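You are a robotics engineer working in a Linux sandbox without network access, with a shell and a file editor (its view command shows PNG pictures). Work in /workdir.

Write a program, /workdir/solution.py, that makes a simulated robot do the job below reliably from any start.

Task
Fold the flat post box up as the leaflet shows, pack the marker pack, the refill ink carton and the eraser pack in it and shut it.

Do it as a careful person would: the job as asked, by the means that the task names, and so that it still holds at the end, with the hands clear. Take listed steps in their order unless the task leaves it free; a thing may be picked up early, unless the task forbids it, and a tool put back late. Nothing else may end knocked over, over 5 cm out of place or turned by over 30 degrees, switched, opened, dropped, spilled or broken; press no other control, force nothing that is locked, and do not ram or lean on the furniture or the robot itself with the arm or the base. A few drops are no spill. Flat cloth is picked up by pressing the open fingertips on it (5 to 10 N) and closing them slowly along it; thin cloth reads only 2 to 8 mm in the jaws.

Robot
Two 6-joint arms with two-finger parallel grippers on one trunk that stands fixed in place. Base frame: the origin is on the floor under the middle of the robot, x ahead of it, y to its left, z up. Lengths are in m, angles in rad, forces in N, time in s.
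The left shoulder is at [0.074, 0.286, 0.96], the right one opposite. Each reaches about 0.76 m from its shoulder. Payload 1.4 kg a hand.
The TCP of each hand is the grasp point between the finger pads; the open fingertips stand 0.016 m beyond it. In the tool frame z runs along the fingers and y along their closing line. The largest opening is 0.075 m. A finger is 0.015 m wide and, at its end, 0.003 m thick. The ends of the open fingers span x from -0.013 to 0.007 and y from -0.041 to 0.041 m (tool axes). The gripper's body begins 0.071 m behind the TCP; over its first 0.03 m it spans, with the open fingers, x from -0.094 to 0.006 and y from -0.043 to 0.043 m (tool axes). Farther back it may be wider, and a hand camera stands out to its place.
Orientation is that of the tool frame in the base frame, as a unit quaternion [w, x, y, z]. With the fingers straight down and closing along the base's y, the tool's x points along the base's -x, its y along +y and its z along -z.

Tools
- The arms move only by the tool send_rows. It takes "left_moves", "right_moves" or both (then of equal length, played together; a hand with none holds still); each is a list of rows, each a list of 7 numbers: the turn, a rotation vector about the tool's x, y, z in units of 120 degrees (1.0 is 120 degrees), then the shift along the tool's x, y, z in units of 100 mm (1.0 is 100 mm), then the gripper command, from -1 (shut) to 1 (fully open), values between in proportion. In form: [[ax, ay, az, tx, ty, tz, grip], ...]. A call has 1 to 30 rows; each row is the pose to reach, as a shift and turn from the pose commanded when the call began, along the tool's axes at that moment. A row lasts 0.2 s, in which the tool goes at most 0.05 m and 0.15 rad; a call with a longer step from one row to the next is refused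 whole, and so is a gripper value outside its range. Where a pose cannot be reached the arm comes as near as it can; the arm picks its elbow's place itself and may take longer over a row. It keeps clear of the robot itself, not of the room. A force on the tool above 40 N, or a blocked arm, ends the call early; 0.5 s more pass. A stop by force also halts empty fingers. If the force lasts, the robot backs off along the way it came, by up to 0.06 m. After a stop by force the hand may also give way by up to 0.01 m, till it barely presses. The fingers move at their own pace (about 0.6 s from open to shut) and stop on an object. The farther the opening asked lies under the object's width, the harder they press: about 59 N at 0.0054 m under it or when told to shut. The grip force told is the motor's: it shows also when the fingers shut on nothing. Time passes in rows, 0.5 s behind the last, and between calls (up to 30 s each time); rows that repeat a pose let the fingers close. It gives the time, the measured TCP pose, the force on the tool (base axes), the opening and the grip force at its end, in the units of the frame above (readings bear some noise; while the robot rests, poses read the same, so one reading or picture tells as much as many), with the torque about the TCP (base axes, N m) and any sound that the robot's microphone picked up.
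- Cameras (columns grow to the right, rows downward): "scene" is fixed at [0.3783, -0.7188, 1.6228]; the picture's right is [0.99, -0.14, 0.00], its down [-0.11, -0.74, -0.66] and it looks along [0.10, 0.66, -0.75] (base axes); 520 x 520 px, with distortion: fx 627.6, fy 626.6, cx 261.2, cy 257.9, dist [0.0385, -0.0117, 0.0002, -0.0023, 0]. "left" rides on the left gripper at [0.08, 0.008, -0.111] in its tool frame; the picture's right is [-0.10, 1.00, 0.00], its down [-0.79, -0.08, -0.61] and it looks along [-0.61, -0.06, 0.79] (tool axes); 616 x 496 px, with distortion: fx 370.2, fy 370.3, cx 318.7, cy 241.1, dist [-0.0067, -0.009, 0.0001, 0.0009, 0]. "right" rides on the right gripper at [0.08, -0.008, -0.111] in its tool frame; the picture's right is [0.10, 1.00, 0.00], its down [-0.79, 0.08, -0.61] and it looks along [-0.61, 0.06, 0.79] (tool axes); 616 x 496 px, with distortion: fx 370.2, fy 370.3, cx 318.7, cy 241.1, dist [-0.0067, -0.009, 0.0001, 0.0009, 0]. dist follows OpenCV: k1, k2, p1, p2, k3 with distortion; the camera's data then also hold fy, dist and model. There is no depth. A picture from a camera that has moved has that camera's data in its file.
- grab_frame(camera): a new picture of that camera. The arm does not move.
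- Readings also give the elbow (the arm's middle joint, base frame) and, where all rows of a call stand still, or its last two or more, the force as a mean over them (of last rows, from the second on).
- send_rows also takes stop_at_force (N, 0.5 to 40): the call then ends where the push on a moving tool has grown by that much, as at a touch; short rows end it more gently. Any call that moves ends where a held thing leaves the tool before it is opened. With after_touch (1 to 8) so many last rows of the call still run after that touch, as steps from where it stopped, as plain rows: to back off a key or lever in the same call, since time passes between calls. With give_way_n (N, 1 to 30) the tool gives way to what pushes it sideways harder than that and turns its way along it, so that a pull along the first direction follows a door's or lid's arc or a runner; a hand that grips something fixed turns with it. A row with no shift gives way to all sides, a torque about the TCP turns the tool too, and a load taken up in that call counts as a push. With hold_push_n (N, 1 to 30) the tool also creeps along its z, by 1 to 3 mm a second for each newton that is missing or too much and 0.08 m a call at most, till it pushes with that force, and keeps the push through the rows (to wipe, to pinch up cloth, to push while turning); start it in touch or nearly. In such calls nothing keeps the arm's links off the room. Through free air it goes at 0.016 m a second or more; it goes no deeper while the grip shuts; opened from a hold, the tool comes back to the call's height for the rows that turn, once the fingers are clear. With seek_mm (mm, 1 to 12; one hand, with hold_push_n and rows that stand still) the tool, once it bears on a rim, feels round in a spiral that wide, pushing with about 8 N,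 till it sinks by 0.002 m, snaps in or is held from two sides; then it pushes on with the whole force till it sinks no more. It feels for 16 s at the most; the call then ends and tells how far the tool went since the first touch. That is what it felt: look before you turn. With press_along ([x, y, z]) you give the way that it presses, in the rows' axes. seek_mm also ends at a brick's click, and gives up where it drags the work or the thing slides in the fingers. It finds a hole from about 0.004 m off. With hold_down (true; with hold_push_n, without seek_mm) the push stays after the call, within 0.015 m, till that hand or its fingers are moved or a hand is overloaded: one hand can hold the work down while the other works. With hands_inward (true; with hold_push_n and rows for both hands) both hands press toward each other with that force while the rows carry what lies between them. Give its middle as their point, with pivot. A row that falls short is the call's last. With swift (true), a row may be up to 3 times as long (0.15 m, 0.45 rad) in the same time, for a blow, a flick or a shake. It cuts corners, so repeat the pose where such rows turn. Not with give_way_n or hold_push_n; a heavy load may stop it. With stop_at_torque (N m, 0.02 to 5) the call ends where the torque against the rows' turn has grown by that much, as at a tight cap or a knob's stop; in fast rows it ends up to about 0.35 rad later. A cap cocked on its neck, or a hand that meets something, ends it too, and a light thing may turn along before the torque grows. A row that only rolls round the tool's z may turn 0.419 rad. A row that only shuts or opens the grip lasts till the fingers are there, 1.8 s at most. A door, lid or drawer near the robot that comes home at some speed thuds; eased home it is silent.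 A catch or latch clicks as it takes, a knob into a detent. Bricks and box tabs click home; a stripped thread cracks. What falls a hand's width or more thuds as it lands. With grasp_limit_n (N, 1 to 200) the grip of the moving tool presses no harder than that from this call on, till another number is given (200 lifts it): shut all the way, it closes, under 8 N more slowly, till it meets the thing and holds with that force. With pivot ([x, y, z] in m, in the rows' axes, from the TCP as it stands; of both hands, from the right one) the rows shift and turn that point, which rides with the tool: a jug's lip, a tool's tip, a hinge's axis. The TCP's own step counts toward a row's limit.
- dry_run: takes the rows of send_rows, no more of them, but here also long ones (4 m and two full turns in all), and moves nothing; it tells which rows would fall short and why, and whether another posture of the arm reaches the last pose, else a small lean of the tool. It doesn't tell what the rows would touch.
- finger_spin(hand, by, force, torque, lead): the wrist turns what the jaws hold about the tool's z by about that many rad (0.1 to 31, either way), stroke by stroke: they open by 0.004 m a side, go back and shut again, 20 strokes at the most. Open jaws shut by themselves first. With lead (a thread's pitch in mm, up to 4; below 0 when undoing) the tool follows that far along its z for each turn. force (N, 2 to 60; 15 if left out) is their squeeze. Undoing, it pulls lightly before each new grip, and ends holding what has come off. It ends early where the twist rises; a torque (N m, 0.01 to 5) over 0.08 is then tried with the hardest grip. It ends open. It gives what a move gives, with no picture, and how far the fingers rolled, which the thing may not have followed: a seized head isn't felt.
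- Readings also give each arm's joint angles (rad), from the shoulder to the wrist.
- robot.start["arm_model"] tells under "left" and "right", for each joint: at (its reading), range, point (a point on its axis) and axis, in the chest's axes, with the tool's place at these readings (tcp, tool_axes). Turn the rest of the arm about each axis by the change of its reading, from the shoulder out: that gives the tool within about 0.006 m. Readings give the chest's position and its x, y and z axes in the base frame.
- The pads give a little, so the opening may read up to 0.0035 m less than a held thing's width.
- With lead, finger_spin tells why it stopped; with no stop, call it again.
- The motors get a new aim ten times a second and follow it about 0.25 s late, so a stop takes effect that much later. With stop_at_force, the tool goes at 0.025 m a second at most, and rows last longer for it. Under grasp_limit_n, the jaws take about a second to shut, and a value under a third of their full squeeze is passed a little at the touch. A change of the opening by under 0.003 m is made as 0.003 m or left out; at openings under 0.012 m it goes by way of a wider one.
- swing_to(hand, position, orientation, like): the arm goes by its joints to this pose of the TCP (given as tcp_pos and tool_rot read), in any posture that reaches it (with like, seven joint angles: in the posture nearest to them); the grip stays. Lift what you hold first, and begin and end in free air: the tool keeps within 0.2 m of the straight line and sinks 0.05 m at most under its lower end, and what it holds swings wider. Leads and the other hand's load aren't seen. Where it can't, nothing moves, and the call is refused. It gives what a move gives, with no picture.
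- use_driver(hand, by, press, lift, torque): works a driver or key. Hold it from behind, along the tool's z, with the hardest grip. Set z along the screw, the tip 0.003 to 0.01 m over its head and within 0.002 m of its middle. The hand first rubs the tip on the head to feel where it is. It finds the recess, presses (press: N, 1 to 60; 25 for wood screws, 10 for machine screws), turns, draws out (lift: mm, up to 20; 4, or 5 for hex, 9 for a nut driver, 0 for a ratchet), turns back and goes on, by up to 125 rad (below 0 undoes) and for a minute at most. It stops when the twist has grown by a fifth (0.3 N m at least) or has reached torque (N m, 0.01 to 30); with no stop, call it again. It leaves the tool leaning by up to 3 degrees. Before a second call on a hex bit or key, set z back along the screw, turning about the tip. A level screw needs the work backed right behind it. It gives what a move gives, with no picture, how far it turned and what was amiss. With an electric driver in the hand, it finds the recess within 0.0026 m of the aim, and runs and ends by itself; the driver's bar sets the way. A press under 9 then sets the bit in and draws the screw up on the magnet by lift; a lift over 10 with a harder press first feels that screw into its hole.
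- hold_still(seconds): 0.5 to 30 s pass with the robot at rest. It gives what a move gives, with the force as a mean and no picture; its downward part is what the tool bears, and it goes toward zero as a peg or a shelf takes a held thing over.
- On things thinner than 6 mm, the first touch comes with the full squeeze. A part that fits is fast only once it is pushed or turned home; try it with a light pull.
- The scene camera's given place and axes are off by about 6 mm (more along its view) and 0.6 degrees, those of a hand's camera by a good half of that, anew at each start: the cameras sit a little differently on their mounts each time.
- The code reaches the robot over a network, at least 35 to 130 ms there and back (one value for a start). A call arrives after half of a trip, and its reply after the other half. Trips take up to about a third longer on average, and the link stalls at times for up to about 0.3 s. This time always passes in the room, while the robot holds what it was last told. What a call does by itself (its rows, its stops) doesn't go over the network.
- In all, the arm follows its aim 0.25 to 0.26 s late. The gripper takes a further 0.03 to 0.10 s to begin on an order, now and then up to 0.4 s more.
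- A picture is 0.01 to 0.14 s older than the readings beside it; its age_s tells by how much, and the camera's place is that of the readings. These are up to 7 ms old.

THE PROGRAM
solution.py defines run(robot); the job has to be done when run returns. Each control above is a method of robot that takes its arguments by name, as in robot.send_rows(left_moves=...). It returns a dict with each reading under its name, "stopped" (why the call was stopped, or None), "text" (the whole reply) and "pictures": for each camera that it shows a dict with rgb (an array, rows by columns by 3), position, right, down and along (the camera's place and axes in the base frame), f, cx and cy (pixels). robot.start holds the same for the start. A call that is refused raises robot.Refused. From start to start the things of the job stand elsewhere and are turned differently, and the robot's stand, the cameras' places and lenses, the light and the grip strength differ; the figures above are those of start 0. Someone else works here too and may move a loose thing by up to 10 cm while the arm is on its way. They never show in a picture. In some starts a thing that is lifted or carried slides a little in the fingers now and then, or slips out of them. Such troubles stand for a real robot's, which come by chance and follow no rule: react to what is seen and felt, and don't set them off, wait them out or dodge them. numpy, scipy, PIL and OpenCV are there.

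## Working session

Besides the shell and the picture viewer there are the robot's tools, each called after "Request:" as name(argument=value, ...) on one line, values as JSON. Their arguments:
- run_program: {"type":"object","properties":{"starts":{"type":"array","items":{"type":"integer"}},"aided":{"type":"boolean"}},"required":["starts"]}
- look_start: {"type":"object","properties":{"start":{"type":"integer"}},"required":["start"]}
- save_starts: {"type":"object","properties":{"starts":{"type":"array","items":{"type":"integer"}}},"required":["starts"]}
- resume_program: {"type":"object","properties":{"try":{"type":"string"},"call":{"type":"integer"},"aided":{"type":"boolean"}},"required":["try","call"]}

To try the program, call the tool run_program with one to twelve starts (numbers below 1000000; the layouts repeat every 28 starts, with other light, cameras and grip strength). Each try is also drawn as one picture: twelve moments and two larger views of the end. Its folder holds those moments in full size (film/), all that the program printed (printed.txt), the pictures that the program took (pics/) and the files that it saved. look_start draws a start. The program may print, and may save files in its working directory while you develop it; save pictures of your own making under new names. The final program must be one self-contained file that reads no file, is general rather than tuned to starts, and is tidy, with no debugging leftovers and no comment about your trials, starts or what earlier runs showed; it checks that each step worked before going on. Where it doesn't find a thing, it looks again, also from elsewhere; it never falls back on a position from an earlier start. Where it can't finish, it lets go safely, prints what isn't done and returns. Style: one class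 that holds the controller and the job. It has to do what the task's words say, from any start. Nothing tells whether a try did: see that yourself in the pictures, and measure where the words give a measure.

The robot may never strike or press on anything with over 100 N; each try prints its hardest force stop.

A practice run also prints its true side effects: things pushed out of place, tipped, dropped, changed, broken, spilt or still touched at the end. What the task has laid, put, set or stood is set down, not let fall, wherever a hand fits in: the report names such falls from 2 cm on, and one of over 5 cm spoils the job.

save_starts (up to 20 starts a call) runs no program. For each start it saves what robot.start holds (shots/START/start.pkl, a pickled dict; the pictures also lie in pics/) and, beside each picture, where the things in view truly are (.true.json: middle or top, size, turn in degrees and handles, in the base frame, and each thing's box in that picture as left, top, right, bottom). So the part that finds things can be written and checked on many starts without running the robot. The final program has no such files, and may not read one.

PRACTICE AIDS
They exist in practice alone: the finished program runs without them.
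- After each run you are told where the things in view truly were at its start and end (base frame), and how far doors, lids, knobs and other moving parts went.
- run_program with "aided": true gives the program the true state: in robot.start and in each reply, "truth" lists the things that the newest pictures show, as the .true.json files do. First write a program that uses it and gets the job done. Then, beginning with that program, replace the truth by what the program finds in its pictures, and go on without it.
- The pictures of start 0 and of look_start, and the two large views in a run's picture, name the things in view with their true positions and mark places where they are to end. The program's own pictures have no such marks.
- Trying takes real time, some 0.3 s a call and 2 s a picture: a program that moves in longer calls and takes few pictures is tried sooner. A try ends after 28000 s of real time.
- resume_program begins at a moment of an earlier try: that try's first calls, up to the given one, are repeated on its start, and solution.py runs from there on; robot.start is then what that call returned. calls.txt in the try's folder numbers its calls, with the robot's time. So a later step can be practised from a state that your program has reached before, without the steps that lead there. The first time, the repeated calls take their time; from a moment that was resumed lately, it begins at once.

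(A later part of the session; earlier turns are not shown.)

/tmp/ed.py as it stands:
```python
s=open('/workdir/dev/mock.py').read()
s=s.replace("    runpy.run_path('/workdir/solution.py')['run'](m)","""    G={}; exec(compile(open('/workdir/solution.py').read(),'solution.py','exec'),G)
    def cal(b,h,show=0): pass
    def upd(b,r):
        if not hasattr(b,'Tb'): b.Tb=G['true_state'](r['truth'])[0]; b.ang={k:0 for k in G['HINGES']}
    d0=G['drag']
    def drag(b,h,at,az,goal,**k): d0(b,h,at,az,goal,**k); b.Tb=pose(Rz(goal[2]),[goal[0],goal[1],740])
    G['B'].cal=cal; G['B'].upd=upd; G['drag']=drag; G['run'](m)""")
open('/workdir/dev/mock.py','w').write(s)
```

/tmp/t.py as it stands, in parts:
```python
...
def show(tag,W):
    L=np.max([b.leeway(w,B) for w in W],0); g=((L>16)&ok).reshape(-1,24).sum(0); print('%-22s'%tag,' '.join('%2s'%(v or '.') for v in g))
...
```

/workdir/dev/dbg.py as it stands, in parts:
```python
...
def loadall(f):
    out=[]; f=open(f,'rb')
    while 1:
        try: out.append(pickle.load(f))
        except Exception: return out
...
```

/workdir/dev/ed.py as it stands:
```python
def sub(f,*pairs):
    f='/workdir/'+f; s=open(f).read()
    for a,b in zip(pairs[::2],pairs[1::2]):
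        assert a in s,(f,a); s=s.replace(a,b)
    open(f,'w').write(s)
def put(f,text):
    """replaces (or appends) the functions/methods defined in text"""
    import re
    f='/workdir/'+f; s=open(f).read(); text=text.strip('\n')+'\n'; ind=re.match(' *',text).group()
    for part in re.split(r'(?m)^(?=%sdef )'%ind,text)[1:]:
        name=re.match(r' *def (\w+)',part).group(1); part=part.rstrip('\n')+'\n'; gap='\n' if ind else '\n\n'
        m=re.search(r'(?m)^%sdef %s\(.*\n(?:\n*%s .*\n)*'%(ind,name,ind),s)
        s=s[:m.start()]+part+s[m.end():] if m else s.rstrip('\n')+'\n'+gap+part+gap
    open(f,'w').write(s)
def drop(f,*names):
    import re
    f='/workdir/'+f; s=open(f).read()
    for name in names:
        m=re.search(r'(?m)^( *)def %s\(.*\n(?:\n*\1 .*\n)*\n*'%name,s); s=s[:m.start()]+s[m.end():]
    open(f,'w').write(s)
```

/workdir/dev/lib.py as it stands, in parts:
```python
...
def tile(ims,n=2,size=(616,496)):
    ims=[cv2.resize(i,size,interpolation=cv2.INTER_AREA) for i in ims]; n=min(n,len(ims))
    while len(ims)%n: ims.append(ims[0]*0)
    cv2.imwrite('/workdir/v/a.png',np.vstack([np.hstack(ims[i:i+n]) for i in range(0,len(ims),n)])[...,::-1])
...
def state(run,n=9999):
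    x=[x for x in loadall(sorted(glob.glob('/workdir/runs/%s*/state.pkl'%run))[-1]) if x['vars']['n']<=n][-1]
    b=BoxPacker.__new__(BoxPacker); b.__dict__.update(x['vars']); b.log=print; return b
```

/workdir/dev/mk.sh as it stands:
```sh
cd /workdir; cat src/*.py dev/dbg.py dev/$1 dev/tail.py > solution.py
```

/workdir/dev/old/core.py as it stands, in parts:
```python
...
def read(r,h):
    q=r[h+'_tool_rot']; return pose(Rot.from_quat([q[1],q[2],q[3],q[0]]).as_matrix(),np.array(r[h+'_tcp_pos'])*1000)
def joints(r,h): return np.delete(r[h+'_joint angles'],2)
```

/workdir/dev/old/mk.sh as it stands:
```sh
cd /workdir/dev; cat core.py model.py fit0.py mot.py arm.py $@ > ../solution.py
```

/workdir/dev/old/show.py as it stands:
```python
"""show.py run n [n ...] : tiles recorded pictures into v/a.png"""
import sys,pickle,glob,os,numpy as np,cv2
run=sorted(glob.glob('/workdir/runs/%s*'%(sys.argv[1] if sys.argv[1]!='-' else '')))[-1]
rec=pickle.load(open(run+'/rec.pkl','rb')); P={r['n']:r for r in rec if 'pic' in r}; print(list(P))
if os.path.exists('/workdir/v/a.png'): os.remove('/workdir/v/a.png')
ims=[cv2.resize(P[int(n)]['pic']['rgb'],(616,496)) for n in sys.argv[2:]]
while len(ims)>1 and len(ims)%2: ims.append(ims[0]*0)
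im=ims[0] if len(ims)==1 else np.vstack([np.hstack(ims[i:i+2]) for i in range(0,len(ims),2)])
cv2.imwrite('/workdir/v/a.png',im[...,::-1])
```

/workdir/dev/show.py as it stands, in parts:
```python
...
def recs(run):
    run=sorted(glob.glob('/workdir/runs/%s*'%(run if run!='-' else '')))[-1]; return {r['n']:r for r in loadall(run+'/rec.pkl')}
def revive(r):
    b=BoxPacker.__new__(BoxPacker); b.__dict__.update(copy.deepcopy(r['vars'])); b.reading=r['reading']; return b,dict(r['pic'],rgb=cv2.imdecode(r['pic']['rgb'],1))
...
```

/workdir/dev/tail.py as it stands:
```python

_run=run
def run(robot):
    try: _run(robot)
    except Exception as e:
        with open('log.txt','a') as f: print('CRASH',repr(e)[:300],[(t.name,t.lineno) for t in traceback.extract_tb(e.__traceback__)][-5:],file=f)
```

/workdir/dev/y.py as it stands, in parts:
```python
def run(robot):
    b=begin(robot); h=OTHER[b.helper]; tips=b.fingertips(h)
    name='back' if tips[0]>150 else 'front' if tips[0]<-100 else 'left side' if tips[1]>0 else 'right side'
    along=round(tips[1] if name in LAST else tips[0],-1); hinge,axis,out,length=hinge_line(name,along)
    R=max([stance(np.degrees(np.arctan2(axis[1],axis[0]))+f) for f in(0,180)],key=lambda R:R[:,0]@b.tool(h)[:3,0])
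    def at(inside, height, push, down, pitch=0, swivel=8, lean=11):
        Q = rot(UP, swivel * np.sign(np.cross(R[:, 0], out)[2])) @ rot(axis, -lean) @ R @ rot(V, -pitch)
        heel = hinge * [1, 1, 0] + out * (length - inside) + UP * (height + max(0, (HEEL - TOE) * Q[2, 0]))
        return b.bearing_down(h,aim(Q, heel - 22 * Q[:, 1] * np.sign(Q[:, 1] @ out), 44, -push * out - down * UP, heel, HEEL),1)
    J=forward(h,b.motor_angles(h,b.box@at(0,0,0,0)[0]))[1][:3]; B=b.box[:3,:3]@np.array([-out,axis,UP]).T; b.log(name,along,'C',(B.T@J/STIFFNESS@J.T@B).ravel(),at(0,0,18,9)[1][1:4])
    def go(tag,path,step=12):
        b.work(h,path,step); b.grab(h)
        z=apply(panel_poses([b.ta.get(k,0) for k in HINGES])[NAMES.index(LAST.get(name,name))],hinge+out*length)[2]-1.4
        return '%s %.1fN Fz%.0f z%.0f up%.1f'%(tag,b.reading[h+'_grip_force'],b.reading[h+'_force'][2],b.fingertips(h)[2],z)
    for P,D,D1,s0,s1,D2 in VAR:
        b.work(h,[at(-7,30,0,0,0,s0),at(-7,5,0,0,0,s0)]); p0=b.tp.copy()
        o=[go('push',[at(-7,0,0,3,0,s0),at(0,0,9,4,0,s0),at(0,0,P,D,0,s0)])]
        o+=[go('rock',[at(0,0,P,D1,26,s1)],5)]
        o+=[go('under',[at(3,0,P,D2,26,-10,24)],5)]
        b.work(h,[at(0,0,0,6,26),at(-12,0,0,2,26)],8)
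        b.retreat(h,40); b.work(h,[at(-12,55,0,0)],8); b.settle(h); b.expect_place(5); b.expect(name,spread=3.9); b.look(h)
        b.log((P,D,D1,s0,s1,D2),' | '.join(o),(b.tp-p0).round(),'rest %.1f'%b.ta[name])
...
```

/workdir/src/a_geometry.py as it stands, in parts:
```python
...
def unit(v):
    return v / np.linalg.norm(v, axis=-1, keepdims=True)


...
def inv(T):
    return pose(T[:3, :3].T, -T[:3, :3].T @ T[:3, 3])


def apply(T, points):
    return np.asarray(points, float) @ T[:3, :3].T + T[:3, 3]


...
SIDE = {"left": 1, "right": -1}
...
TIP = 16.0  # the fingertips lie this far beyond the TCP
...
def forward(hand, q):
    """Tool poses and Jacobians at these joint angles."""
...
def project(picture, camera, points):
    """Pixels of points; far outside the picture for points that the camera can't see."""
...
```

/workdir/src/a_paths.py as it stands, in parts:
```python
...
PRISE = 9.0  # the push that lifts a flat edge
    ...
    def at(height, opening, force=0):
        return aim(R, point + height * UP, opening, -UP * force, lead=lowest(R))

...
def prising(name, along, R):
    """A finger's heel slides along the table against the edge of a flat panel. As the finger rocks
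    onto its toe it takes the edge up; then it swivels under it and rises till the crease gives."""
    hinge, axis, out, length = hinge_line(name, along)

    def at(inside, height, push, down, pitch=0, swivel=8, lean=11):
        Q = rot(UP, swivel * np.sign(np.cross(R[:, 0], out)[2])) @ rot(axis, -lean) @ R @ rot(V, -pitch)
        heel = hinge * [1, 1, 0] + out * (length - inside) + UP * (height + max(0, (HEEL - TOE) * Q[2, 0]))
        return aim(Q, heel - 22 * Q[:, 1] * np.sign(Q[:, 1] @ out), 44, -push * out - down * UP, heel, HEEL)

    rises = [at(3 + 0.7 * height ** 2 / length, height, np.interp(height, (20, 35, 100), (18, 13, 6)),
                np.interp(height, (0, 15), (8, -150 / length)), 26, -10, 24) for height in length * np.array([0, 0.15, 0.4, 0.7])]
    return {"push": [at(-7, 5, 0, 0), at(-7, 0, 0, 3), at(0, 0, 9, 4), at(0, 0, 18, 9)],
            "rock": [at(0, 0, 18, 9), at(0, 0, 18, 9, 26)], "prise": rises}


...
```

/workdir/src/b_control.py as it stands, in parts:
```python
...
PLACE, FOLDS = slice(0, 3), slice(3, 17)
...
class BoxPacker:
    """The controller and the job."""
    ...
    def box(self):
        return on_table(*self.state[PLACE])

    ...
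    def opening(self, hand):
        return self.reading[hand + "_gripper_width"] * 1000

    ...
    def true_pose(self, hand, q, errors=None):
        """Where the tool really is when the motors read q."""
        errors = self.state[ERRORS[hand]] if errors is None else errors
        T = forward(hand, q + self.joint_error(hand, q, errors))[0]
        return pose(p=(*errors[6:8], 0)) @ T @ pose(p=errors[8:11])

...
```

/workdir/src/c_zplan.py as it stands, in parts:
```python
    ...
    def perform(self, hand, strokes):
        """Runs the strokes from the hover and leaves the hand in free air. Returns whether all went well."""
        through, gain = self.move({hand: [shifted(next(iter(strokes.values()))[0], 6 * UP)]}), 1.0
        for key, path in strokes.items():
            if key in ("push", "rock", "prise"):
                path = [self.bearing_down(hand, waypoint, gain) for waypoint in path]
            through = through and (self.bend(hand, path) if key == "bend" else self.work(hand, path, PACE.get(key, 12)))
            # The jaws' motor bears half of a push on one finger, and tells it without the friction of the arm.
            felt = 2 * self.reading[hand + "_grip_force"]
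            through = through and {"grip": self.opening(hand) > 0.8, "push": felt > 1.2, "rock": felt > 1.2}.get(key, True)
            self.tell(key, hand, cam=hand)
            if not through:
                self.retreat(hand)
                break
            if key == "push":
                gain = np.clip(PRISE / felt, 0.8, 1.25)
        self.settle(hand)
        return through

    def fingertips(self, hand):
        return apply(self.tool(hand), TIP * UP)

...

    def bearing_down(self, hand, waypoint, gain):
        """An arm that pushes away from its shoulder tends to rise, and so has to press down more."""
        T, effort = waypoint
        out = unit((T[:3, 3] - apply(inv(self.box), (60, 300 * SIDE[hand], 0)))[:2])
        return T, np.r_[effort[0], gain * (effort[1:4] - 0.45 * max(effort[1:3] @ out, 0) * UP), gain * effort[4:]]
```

```bash
cd /workdir; cat dev/crop.py dev/show.py; python - <<'E'
exec(open('/workdir/dev/lib.py').read())
for r in ('092_start4','093_start8'):
    print([(x['n'],x['pic']['camera'][0]) for x in loadall('runs/%s/rec.pkl'%r)])
E
```

```text
import sys
sys.argv[0]='x'
exec(open('/workdir/dev/show.py').read())
P=recs(sys.argv[1]); ims=[]
for a in sys.argv[2:]:
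    b,p=revive(P[int(a)])
    c=np.array(b.box[:3,3])/1000+[0,0,.07]-np.array(p['position']); z=c@p['along']; x=int(p['cx']+p['f']*(c@p['right'])/z); y=int(p['cy']+p['f']*(c@p['down'])/z)
    im=cv2.copyMakeBorder(p['rgb'],99,99,99,99,0)[y+99-75:y+99+65,x+99-85:x+99+85]
    ims.append(cv2.resize(im,(425,350),interpolation=cv2.INTER_CUBIC))
tile(ims,3,(425,350))
"""show.py run n [n ...] : tiles recorded pictures (n+ : with overlay before the fit) into v/a.png"""
exec(open('/workdir/dev/lib.py').read())
def recs(run):
    run=sorted(glob.glob('/workdir/runs/%s*'%(run if run!='-' else '')))[-1]; return {r['n']:r for r in loadall(run+'/rec.pkl')}
def revive(r):
    b=BoxPacker.__new__(BoxPacker); b.__dict__.update(copy.deepcopy(r['vars'])); b.reading=r['reading']; return b,dict(r['pic'],rgb=cv2.imdecode(r['pic']['rgb'],1))
if __name__=='__main__' and sys.argv[0].endswith('show.py'):
    P=recs(sys.argv[1]); ims=[]
    if len(sys.argv)<3: print(*['%d%s'%(n,r['pic']['camera'][0]) for n,r in P.items()])
    for a in sys.argv[2:]:
        b,p=revive(P[int(a.rstrip('+f'))])
        if a[-1]=='f': b.fit(p)
        ims.append(overlay(b,p) if a[-1] in '+f' else p['rgb'])
    if ims: tile(ims,2 if len(ims)<5 else 3,(616,496) if len(ims)<3 else (462,372))
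[(28, 'r'), (30, 'r'), (32, 'r'), (36, 'r'), (39, 'r'), (41, 'r'), (43, 'r'), (47, 'r'), (50, 'r'), (52, 'r'), (54, 'r'), (58, 'r'), (61, 'r'), (63, 'r'), (65, 'r'), (69, 'r'), (72, 'r'), (74, 'r'), (76, 'r'), (80, 'r'), (83, 'r'), (85, 'r'), (87, 'r'), (91, 'r')]
[(70, 'l'), (72, 'l'), (74, 'l'), (78, 'l'), (81, 'l'), (83, 'l'), (85, 'l'), (89, 'l'), (92, 'l'), (94, 'l'), (96, 'l'), (100, 'l'), (103, 'l'), (105, 'l'), (107, 'l'), (111, 'l'), (114, 'l'), (116, 'l'), (118, 'l'), (122, 'l'), (125, 'l'), (127, 'l'), (129, 'l'), (133, 'l')]
```

```bash
cd /workdir && cat > dev/tips.py <<'E'
"""tips.py run:n ... : the fingertips' part of hand pictures, enlarged"""
import sys
sys.argv[0]='x'
exec(open('/workdir/dev/show.py').read())
ims=[]; C={}
for a in sys.argv[1:]:
    r,n=a.rsplit(':',1); r=r.replace(':','_start'); P=C.get(r) or C.setdefault(r,recs(r)); b,p=revive(P[int(n)])
    x,y=project(p,b.mount[p['camera']],np.array([0,0,16.])).astype(int)
    im=cv2.resize(p['rgb'][y-70:y+60,x-100:x+100],(460,300),interpolation=cv2.INTER_CUBIC); cv2.putText(im,a,(4,14),0,.5,(255,255,0)); ims.append(im)
tile(ims,3,(460,300))
E
python dev/tips.py 092:28 092:30 092:32 092:39 092:41 092:43 093:70 093:72 093:74
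```

```text
(no output)
```

View /workdir/v/a.png

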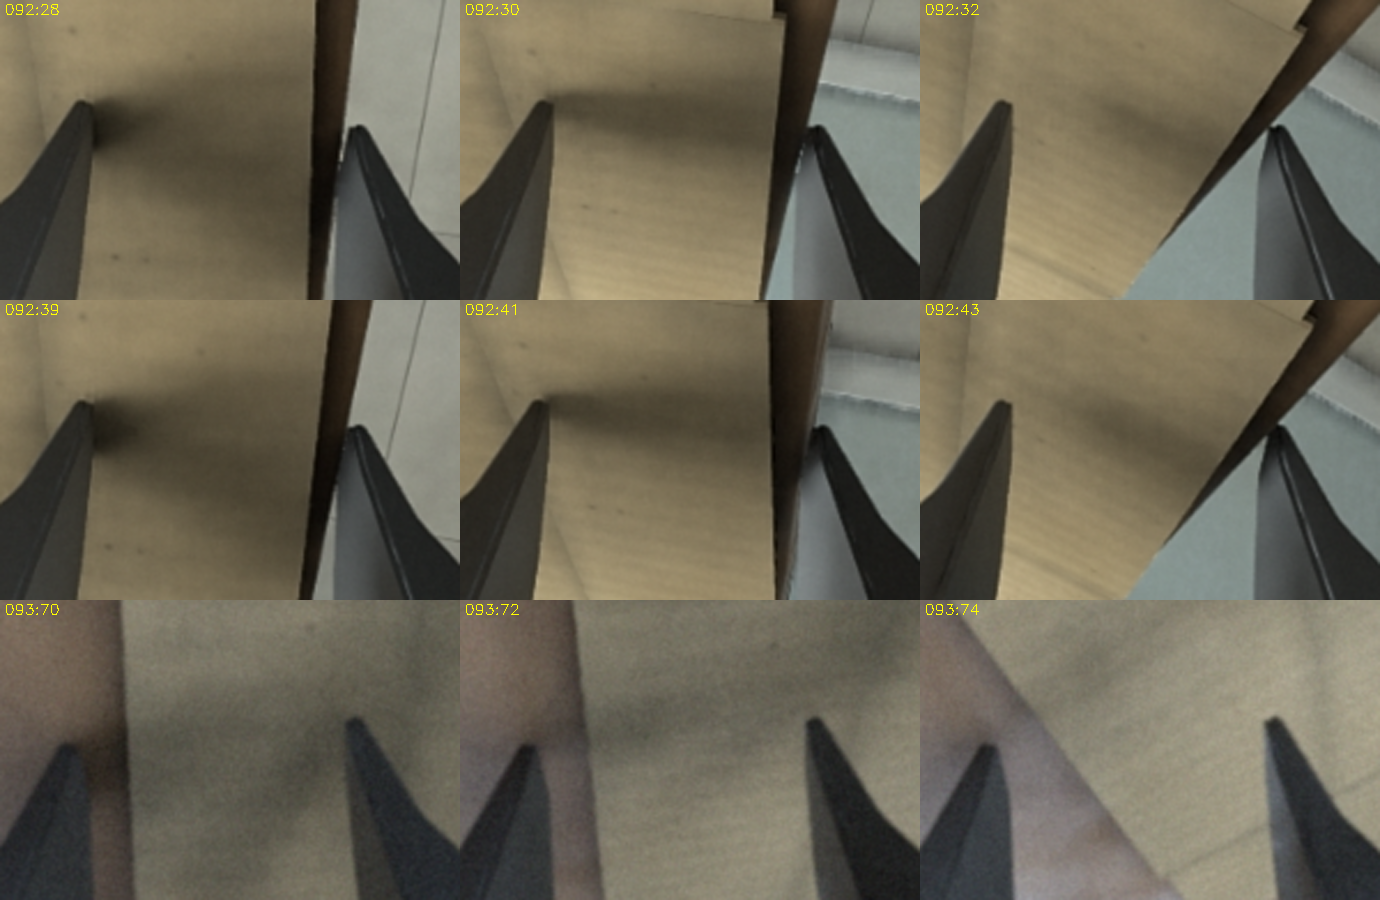

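```bash
cd /workdir && python dev/tips.py 093:92 093:94 093:114 093:125 093:127 091:92 091:94 091:125 091:127
```

```text
Traceback (most recent call last):
  File "/workdir/dev/tips.py", line 7, in <module>
    r,n=a.rsplit(':',1); r=r.replace(':','_start'); P=C.get(r) or C.setdefault(r,recs(r)); b,p=revive(P[int(n)])
                                                                                                      ~^^^^^^^^
KeyError: 92
```

View /workdir/v/a.png

```text
The path /workdir/v/a.png does not exist. Please provide a valid path.
```

```bash
cd /workdir && python dev/tips.py 093:92 093:94 093:114 093:125 093:127 091:93 091:95 091:126 091:128
```

```text
(no output)
```

View /workdir/v/a.png

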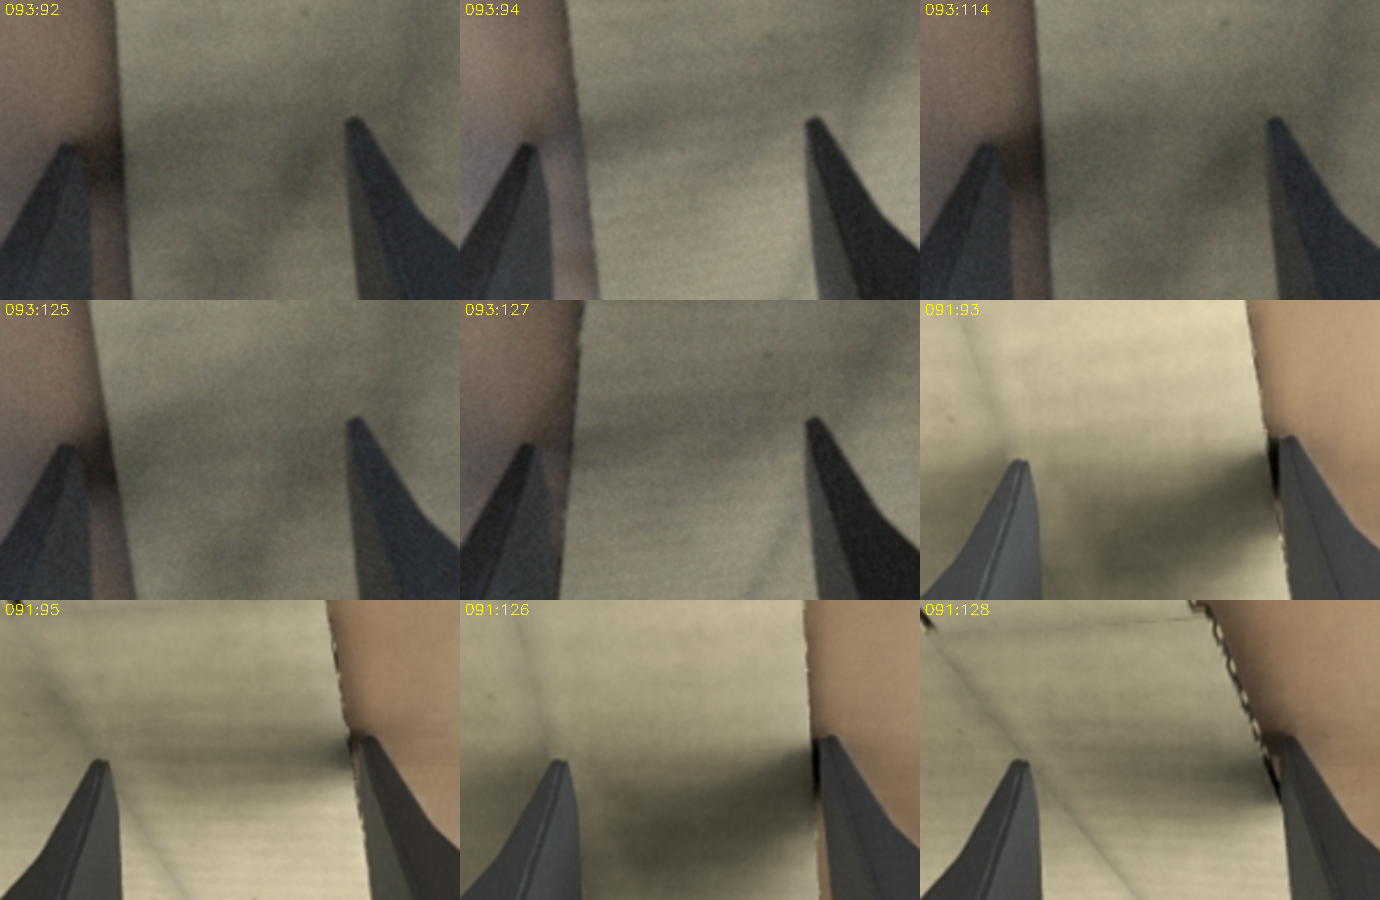

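```bash
cd /workdir && sed -i 's/^VAR=.*/VAR=[(18,0,0,8,8,0),(22,0,-2,8,8,-2),(22,-3,-3,8,8,-3),(22,-3,-3,5,13,-4),(22,-6,-6,8,8,-6)]/; s/at(0,0,9,4,0,s0)/at(0,0,9,1+D\/2,0,s0)/' dev/y.py && sh dev/mk.sh y.py
```

```text
(no output)
```

Request:
resume_program(try="080_start8", call=67, aided=true)

```text
start 8: the program ran to its end; ended at 203 s after 55 calls; force stops 0; side effects: post box is still touched; picture: runs/094_start8/film.png
truly, at the start (base frame, m): flat post box middle [0.418, 0.266, 0.741], turned -87.0 degrees; marker pack middle [0.47, -0.135, 0.758], turned 133.0 degrees; flat post box inside top [0.42, 0.266, 0.743], turned -87.0 degrees; refill ink carton middle [0.547, -0.094, 0.76], turned 126.0 degrees; eraser pack middle [0.588, -0.019, 0.757], turned 138.0 degrees; flat post box front wall middle [0.333, 0.261, 0.741], turned to -0.0 degrees (shut 90.0, open 0.0); flat post box wall top middle [0.305, 0.259, 0.741], turned to -0.0 degrees (shut 90.0, open 0.0); flat post box inner wall middle [0.278, 0.258, 0.741], turned to -0.0 degrees (shut 90.0, open 0.0); flat post box left front ear middle [0.324, 0.376, 0.741], turned to -0.0 degrees (shut 90.0, open 0.0); flat post box left side middle [0.412, 0.381, 0.741], turned to 0.0 degrees (shut 90.0, open 0.0); flat post box back wall middle [0.504, 0.271, 0.741], turned to -0.0 degrees (shut 90.0, open 0.0); flat post box right front ear middle [0.338, 0.146, 0.741], turned to -0.0 degrees (shut 90.0, open 0.0); flat post box right side middle [0.425, 0.15, 0.741], turned to 0.0 degrees (shut 90.0, open 0.0); flat post box left back ear middle [0.497, 0.386, 0.741], turned to 0.0 degrees (shut 90.0, open 0.0); flat post box right back ear middle [0.51, 0.155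, 0.741], turned to 0.0 degrees (shut 90.0, open 0.0); flat post box lid middle [0.584, 0.275, 0.741], turned to -0.0 degrees (shut 90.0, open 0.0)
truly, at the end (base frame, m): flat post box middle [0.358, 0.26, 0.741], turned -38.0 degrees; flat post box inside top [0.359, 0.261, 0.743], turned -38.0 degrees; refill ink carton middle [0.547, -0.094, 0.76], turned 126.0 degrees; eraser pack middle [0.588, -0.019, 0.757], turned 138.0 degrees; flat post box left side middle [0.284, 0.318, 0.766], turned to 83.3 degrees (shut 90.0, open 0.0); flat post box front wall middle [0.306, 0.192, 0.742], turned to 0.2 degrees (shut 90.0, open 0.0); flat post box right side middle [0.449, 0.188, 0.742], turned to 0.5 degrees (shut 90.0, open 0.0); flat post box left front ear middle [0.228, 0.251, 0.765], turned to -6.1 degrees (shut 90.0, open 0.0); flat post box right front ear middle [0.395, 0.12, 0.742], turned to 0.2 degrees (shut 90.0, open 0.0); flat post box wall top middle [0.289, 0.171, 0.742], turned to -0.0 degrees (shut 90.0, open 0.0); flat post box back wall middle [0.411, 0.327, 0.741], turned to 0.0 degrees (shut 90.0, open 0.0); flat post box inner wall middle [0.272, 0.149, 0.742], turned to -0.0 degrees (shut 90.0, open 0.0); flat post box left back ear middle [0.334, 0.387, 0.765], turned to -6.1 degrees (shut 90.0, open 0.0); flat post box right back ear middle [0.502, 0.256, 0.742], turned to 0.0 degrees (shut 90.0, open 0.0); flat post box lid middle [0.461, 0.391, 0.742], turned to -0.0 degrees (shut 90.0, open 0.0); flat post box left lid wing middle [0.38, 0.457, 0.742], turned to 0.0 degrees (shut 90.0, open 0.0)
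truly, parts that move: flat post box front wall turns from 90 (shut) to 0 (open) degrees: -0 at the start, -0 to 0.2 on the way, 0.2 at the end; flat post box wall top turns from 90 (shut) to 0 (open) degrees: -0 at the start, -0 to -0 on the way, -0 at the end; flat post box inner wall turns from 90 (shut) to 0 (open) degrees: -0 at the start, -0 to -0 on the way, -0 at the end; flat post box left front ear turns from 90 (shut) to 0 (open) degrees: -0 at the start, -6.1 to -0 on the way, -6.1 at the end; flat post box left side turns from 90 (shut) to 0 (open) degrees: 0 at the start, 0 to 83.4 on the way, 83.3 at the end; flat post box back wall turns from 90 (shut) to 0 (open) degrees: -0 at the start, -0 to -0 on the way, 0 at the end; flat post box right front ear turns from 90 (shut) to 0 (open) degrees: -0 at the start, -0 to 0.2 on the way, 0.2 at the end; flat post box right side turns from 90 (shut) to 0 (open) degrees: 0 at the start, 0 to 7.5 on the way, 0.5 at the end
```

```bash
cd /workdir; for r in $(ls runs | tail -1); do echo $r; head -30 runs/$r/log.txt | cut -c1-200; done
```

```text
094_start8
resumed 080_start8 67
right side -10.0 C [ 3.9 -0.  -1.3 -0.   4.1 -0.2 -1.3 -0.2  2.4] [-0. 18. -9.]
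(18, 0, 0, 8, 8, 0) push 1.9N Fz7 z7 up0.0 | rock 2.8N Fz8 z10 up1.5 | under 2.0N Fz10 z16 up1.4 [ 2.  2. -0.] rest 1.4
(22, 0, -2, 8, 8, -2) push 3.4N Fz9 z5 up1.2 | rock 3.2N Fz7 z10 up4.8 | under 3.7N Fz10 z15 up4.1 [ 1.  2. -0.] rest 0.8
(22, -3, -3, 8, 8, -3) push 4.1N Fz6 z6 up0.5 | rock 3.2N Fz8 z9 up5.6 | under 2.6N Fz12 z16 up4.3 [ 1.  1. -0.] rest 0.8
(22, -3, -3, 5, 13, -4) push 3.9N Fz4 z6 up0.5 | rock 3.3N Fz8 z10 up6.3 | under 3.4N Fz8 z15 up4.8 [0. 2. 0.] rest 0.6
(22, -6, -6, 8, 8, -6) push 4.1N Fz4 z7 up0.4 | rock 3.6N Fz6 z10 up6.0 | under 3.0N Fz7 z16 up5.9 [1. 2. 1.] rest 0.5
```

```bash
cd /workdir && python - <<'E'
exec(open('dev/ed.py').read())
sub('src/a_paths.py','''    rises = [at(3 + 0.7 * height ** 2 / length, height, np.interp(height, (20, 35, 100), (18, 13, 6)),
                np.interp(height, (0, 15), (8, -150 / length)), 26, -10, 24) for height in length * np.array([0, 0.15, 0.4, 0.7])]
    return {"push": [at(-7, 5, 0, 0), at(-7, 0, 0, 3), at(0, 0, 9, 4), at(0, 0, 18, 9)],
            "rock": [at(0, 0, 18, 9), at(0, 0, 18, 9, 26)], "prise": rises}''',
'''    rises = [at(3 + 0.7 * height ** 2 / length, height, np.interp(height, (15, 35, 100), (20, 13, 6)),
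                np.interp(height, (0, 15), (6, -130 / length)), 26, -10, 24) for height in length * np.array([0, 0.15, 0.4, 0.7])]
    return {"push": [at(-7, 5, 0, 0), at(-7, 0, 0, 3), at(0, 0, 9, 4), at(0, 0, 20, 7)],
            "rock": [at(0, 0, 20, 7), at(0, 0, 20, 6.5, 26)], "prise": rises}''')
put('src/c_zplan.py','''
    def bearing_down(self, hand, waypoint, gain):
        """An arm that pushes away from its shoulder tends to rise, and one that pushes toward it to dig in."""
        T, effort = waypoint
        out = unit((T[:3, 3] - apply(inv(self.box), (60, 300 * SIDE[hand], 0)))[:2])
        push = gain * effort[1:3]
        return T, np.r_[effort[0], push, effort[3] - 0.48 * push @ out, gain * effort[4:]]
''')
sub('src/c_zplan.py','''            through = through and {"grip": self.opening(hand) > 0.8, "push": felt > 1.2, "rock": felt > 1.2}.get(key, True)
''','''            checks = {"grip": self.opening(hand) > 0.8, "push": felt > 1.2, "rock": felt > 1.2,
                      "prise": "bend" not in strokes or self.fingertips(hand)[2] < 70}
            through = through and checks.get(key, True)
''','gain = np.clip(PRISE / felt, 0.8, 1.25)','gain = np.clip(PRISE / felt, 0.78, 1.15)')
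E
for s in 1 7 8; do python dev/lg.py 080:$s | grep -E '^(inner|front|###)' | cut -c1-700; done
```

```text
### 080_start1
front r[.2 0 -1] [15 92] [-.6 0 -.8] @251 |push r [-133 35 4] w45/4N ls=90 |rock r [-132 37 7] w45/6N |prise r [-74 44 86] w44/1N lfe=89 top=6 inner=5 front=60 |release lfe=86 top=1 inner=1 front=26
front r[.5 -.6 -.6] [15 -92] [-.4 0 -.9] <270 r 0.70 [-2 3 -0] rs=83(89)> @271 |grip w2/56N top=15 inner=19 front=19 ls=86 rs=90 rbe=80 |bend r [-53 15 93] w2/55N lfe=91 top=5 inner=-2 front=91 rfe=91 |release lfe=85 inner=4 front=49 rfe=87
inner l[0 .6 -.8] [8 0] [-.6 -.1 -.8] @307 |roll l [-49 -23 50] w30/0N lfe=108 top=82 inner=22 front=91 ls=92 rfe=107 |squeeze l [-92 -11 39] w0/39N lfe=85 top=70 inner=8 front=44 ls=86 rfe=85 rs=84 322 REFIND <327 s 0.61 [-2 0 0] front=43(52) top=29?(45) inner=40?(4)>
inner l[0 .6 -.8] [8 0] [-.6 -.1 -.8] @338 |roll l [-50 -17 45] w30/1N lfe=90 top=97 inner=26 front=88 ls=90 rfe=90 rs=90 |squeeze l [-51 -17 25] w16/46N top=80 inner=87 front=89 |squeeze l [-54 -19 15] w8/55N top=72 inner=109 |land r [-54 58 56] w6/0N # 366 heard: click, click |seat r [-53 58 53] w5/0N l [-54 -19 16] w13/0N top=84 inner=95
### 080_start7 <7 s 0.77 [27 17 -0] > <8 l 0.84 [19 14 -0] > <9 r 0.84 [16 12 -0] >
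front l[.2 0 -1] [15 92] [-.6 0 -.8] <286 l 0.73 [6 10 -0] ls=81(89)> @287 |push l [-147 -32 0] w45/4N ls=89 |rock l [-147 -34 1] w44/3N |prise l [-68 -18 83] w44/0N |release
front l[.2 0 -1] @301 |push l [-150 -33 1] w45/4N |rock l [-148 -36 2] w44/4N |prise l [-66 -21 83] w44/0N |release
front l[.2 0 -1] <314 l 0.67 [5 10 1] top=-6?(0)> @315 |push l [-150 5 1] w45/4N |rock l [-148 2 2] w44/4N |prise l [-71 19 81] w44/0N |release <325 l 0.81 [5 10 1] front=6(0)>
front r[.2 0 -1] [15 92] [-.4 0 -.9] <342 r 0.61 [9 11 0] lbe=89(80)> @343 |push r [-135 -30 4] w45/3N lbe=80 |rock r [-133 -34 5] w45/4N |prise r [-97 -29 83] w44/2N front=30 top=14 inner=12 lfe=86 |release front=10 top=0 inner=0
front r[.5 -.6 -.6] [15 -92] [-.6 0 -.8] <371 r 0.62 [7 7 0] rs=81(89)> @372 |grip w2/59N front=15 top=12 inner=18 rs=89 ls=83 |bend r [-55 5 90] w2/58N front=90 top=2 inner=2 rfe=90 lfe=90 |release front=49 inner=7 rfe=87 lfe=84
inner r[0 -.6 -.8] @393 # 405 (right hand): the arm was blocked |roll r [-35 -5 65] w66/0N front=79 top=25 inner=5 rfe=89 lfe=88 407 REFIND <412 s 0.64 [7 8 -0] inner=21?(6)> <414 l 0.71 [7 8 0] top=9?(23)>
inner r[0 -.6 -.8] [8 0] [-.6 -.1 -.8] @422 |roll r [-51 5 46] w30/0N front=91 top=85 inner=21 rfe=104 lfe=103 rs=92 ls=91 |squeeze r [-56 -4 57] w0/45N front=86 top=75 inner=18 rfe=92 lfe=91 rs=86 ls=86 440 REFIND <445 s 0.59 [6 9 -0] inner=40?(16)> <447 l 0.74 [7 9 -0] top=24?(43)>
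inner r[0 -.6 -.8] [8 0] [-.6 -.1 -.8] @455 |roll r [-50 8 21] w28/1N front=89 top=97 inner=52 rfe=90 rs=90 ls=90 |squeeze r [-59 11 9] w8/58N top=71 inner=109 rs=88 ls=88 |land l [-48 -75 53] w6/0N # 477 heard: click, click |seat l [-46 -74 51] w6/0N r [-58 11 10] w13/0N top=81 inner=98
### 080_start8
front l[.2 0 -1] [15 92] [-.6 0 -.8] <265 l 0.74 [0 0 -1] ls=81(90)> @266 |push l [-140 -22 5] w44/4N ls=90 |rock l [-137 -26 5] w44/4N |prise l [-60 -16 82] w44/0N |release <276 l 0.73 [-2 4 0] front=6(-0)>
front l[.2 0 -1] <278 l 0.63 [-2 2 0] top=-6?(0)> @279 |push l [-140 7 5] w44/4N |rock l [-140 5 5] w44/3N |prise l [-64 17 82] w44/0N |release
front l[.2 0 -1] @292 |push l [-140 -26 4] w44/4N |rock l [-139 -28 5] w44/3N |prise l [-63 -17 83] w44/0N |release
front r[.2 0 -1] [-11.6 0] [-.6 -.1 -.8] @319 |push r [-136 37 4] w45/5N ls=84 |rock r [-138 39 7] w45/5N |prise r [-81 38 81] w44/1N front=58 top=6 inner=5 |release front=25 top=1 inner=1
front r[.5 -.6 -.6] @332 |grip w2/56N front=19 top=15 inner=20 |bend r [-59 13 89] w2/56N front=90 top=2 inner=3 lfe=90 rfe=90 |release front=48 top=3 inner=7 lfe=83 rfe=85
inner r[0 -.6 -.8] [8 30] [-.4 .3 -.9] @363 |roll r [-68 4 56] w30/0N front=93 top=29 lfe=107 ls=80 rfe=120 |squeeze r [-66 4 47] w0/43N front=88 top=23 inner=9 lfe=89 rfe=89 384 REFIND <388 s 0.64 [-2 -1 -0] front=47?(53) inner=18?(7)> <390 l 0.73 [-2 -2 -0] top=10?(18)>
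inner r[0 -.6 -.8] [8 30] [-.4 .3 -.9] @397 |roll r [-67 3 55] w30/0N front=94 top=29 inner=7 lfe=115 rfe=125 rs=80 |squeeze r [-63 -8 59] w0/43N front=86 top=24 lfe=88 rfe=89 418 REFIND
inner r[0 -.6 -.8] [8 30] [-.4 .3 -.9] @431 |roll r [-64 6 57] w30/0N front=95 top=37 lfe=116 ls=76 rfe=125 |squeeze r [-64 0 58] w0/39N front=85 top=24 lfe=88 rfe=88 452 REFIND
inner l[0 .6 -.8] [8 -30] [-.2 -.6 -.8] @473 |roll l [-50 -16 34] w30/0N front=88 top=97 inner=38 ls=90 rs=90 |squeeze l [-58 -14 20] w9/55N top=70 inner=109 ls=88 rs=88 |land r [-53 62 57] w6/0N top=72 tilt=2 # 496 heard: click, click |seat r [-50 63 53] w5/0N l [-59 -15 18] w12/0N top=83 inner=96 tilt=0
```

```bash
cd /workdir && cat > dev/track.py <<'E'
"""track.py run from to : measured and wanted fingertip (the one toward +u) per call"""
exec(open('/workdir/dev/lib.py').read())
A=sys.argv[1:]
for run,h,a,z in zip(A[::4],A[1::4],A[2::4],A[3::4]):
    print('##',run,h,a); h={'l':'left','r':'right'}[h]; last=0; o=[]
    for x in loadall(sorted(glob.glob('/workdir/runs/%s*/state.pkl'%run.replace(':','_start')))[-1]):
        n=x['vars']['n']
        if int(a)<=n<=int(z) and n!=last:
            last=n; b=BoxPacker.__new__(BoxPacker); b.__dict__.update(x['vars'])
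            def tip(q):
                T=inv(b.box)@b.true_pose(h,q); return apply(T,[0,np.sign(T[0,1])*b.effort[h][0]/2,TIP])
            m,w=tip(x['q'][h]),tip(b.joints[h]); ex=b.box[:3,:3].T@(forward(h,b.joints[h])[1][:3]@b.extra[h])
            o.append('%d(%.0f,%.0f>%.0f,%.0f x%.0f,%.0f)'%(n,m[0],m[2],w[0],w[2],ex[0],ex[2]))
    print(' '.join(o), b.state[PLACE].round())
E
python dev/track.py 080:8 r 363 380 080:8 r 397 414 080:8 l 473 488 080:7 r 393 406 080:7 r 422 437 080:7 r 455 468 080:1 l 307 320 080:1 l 338 354 080:4 l 405 420
```

```text
## 080:8 r 363
363(-143,117>-144,124 x0,0) 364(-144,71>-144,69 x0,0) 365(-130,70>-122,69 x0,0) 366(-71,91>-85,85 x0,0) 367(-75,90>-85,85 x-14,-5) 368(-83,91>-85,85 x-24,-10) 369(-49,81>-40,80 x-24,-9) 370(-45,79>-40,80 x-15,-10) 371(-45,80>-40,80 x-10,-9) 372(-41,71>-32,70 x-10,-9) 373(-39,71>-32,70 x-1,-11) 374(-39,71>-32,70 x7,-12) 375(-40,70>-28,57 x7,-12) 376(-40,69>-28,57 x18,-26) 377(-40,67>-28,57 x28,-38) 378(-40,66>-28,57 x29,-37) 379(-40,67>-28,57 x30,-36) 380(-54,56>-34,37 x30,-36) [347. 226. 145.]
## 080:8 r 397
397(-127,135>-127,134 x0,0) 398(-126,82>-127,79 x0,0) 399(-107,82>-105,79 x0,0) 400(-60,88>-77,85 x0,0) 401(-66,87>-77,85 x-16,-2) 402(-74,85>-77,85 x-27,-4) 403(-45,77>-40,80 x-27,-4) 404(-44,78>-40,80 x-22,-1) 405(-44,78>-40,80 x-19,2) 406(-40,72>-32,70 x-19,2) 407(-40,71>-32,70 x-10,-1) 408(-40,70>-32,70 x-2,-3) 409(-42,68>-28,57 x-2,-3) 410(-40,68>-28,57 x10,-15) 411(-40,68>-28,57 x22,-27) 412(-39,67>-28,57 x29,-34) 413(-39,67>-28,57 x29,-33) 414(-52,56>-34,37 x28,-33) [349. 224. 145.]
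## 080:8 l 473
473(-122,137>-122,137 x0,0) 474(-124,82>-122,82 x0,0) 475(-104,82>-100,82 x0,0) 476(-78,85>-79,85 x0,0) 477(-40,74>-40,80 x0,0) 478(-40,74>-40,80 x-0,7) 479(-37,79>-40,80 x-0,13) 480(-34,76>-32,70 x-1,13) 481(-33,75>-32,70 x2,7) 482(-33,73>-32,70 x3,1) 483(-28,61>-28,57 x3,1) 484(-29,59>-28,57 x3,-3) 485(-30,34>-34,37 x3,-2) 487(-53,20>-58,21 x0,0) [359. 223. 180.]
## 080:7 r 393
393(-145,125>-143,125 x0,0) 394(-142,71>-143,70 x0,0) 395(-129,70>-121,70 x0,0) 396(-73,93>-87,85 x0,0) 397(-76,92>-87,85 x-14,-7) 398(-83,91>-87,85 x-24,-14) 399(-54,69>-40,80 x-25,-13) 400(-53,69>-40,80 x-11,-3) 401(-52,70>-40,80 x1,8) 402(-51,68>-32,70 x1,8) 403(-49,68>-32,70 x20,8) 404(-46,67>-32,70 x37,9) 405(-1,67>-1,67 x0,0) [399. 286. 134.]
## 080:7 r 422
422(-129,128>-129,132 x0,0) 423(-129,75>-129,77 x0,0) 424(-107,78>-107,77 x0,0) 425(-61,87>-74,84 x0,0) 426(-65,86>-74,84 x-12,-3) 427(-68,85>-74,84 x-21,-3) 428(-43,64>-32,70 x-21,-3) 429(-36,66>-32,70 x-10,2) 430(-35,67>-32,70 x-6,5) 431(-34,61>-28,57 x-6,5) 432(-33,61>-28,57 x-0,1) 433(-34,59>-28,57 x5,-3) 434(-32,59>-28,57 x10,-6) 435(-32,59>-28,57 x13,-9) 436(-37,46>-34,36 x13,-9) [398. 287. 134.]
## 080:7 r 455
455(-111,128>-111,133 x0,0) 456(-111,79>-111,78 x0,0) 457(-87,81>-89,78 x0,0) 458(-48,78>-62,78 x0,0) 459(-51,78>-62,78 x-13,1) 460(-57,78>-62,78 x-24,1) 461(-43,56>-28,57 x-24,1) 462(-41,57>-28,57 x-9,1) 463(-38,56>-28,57 x4,-0) 464(-30,56>-28,57 x12,0) 465(-29,56>-28,57 x13,1) 466(-36,21>-34,36 x13,1) 468(-60,10>-58,20 x0,0) [399. 286. 134.]
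## 080:1 l 307
307(-143,124>-144,124 x0,0) 308(-145,68>-144,69 x0,0) 309(-126,70>-122,69 x0,0) 310(-85,86>-87,85 x0,0) 311(-47,77>-40,80 x0,0) 312(-45,77>-40,80 x6,2) 313(-45,79>-40,80 x12,5) 314(-40,75>-32,70 x12,5) 315(-37,73>-32,70 x20,-2) 316(-36,73>-32,70 x25,-7) 317(-29,59>-28,57 x25,-7) 318(-33,51>-34,37 x26,-7) 320(-90,39>-58,20 x0,0) [360. 169. 189.]
## 080:1 l 338
338(-116,133>-117,133 x0,0) 339(-118,78>-117,78 x0,0) 340(-97,78>-95,78 x0,0) 341(-60,78>-64,80 x0,0) 342(-60,78>-64,80 x-4,3) 343(-61,78>-64,80 x-8,5) 344(-32,65>-32,70 x-9,5) 345(-31,65>-32,70 x-8,10) 346(-27,67>-32,70 x-9,15) 347(-26,59>-28,57 x-9,15) 348(-26,55>-28,57 x-11,14) 349(-26,54>-28,57 x-13,16) 350(-26,54>-28,57 x-15,19) 351(-26,54>-28,57 x-18,22) 352(-39,45>-34,37 x-19,21) 354(-55,26>-58,20 x0,0) [357. 164. 189.]
## 080:4 l 405
405(-144,120>-144,121 x0,0) 406(-145,64>-144,66 x0,0) 407(-125,65>-122,66 x0,0) 408(-70,85>-73,84 x0,0) 409(-70,85>-73,84 x-4,-1) 410(-73,84>-73,84 x-7,-1) 411(-36,69>-31,70 x-7,-0) 412(-34,68>-31,70 x-3,1) 413(-25,56>-28,57 x-3,1) 414(-26,55>-28,57 x-6,3) 415(-25,55>-28,57 x-8,5) 416(-26,55>-28,57 x-11,7) 417(-37,37>-34,37 x-11,7) 419(-52,22>-58,21 x0,0) [434. 152. 357.]
```

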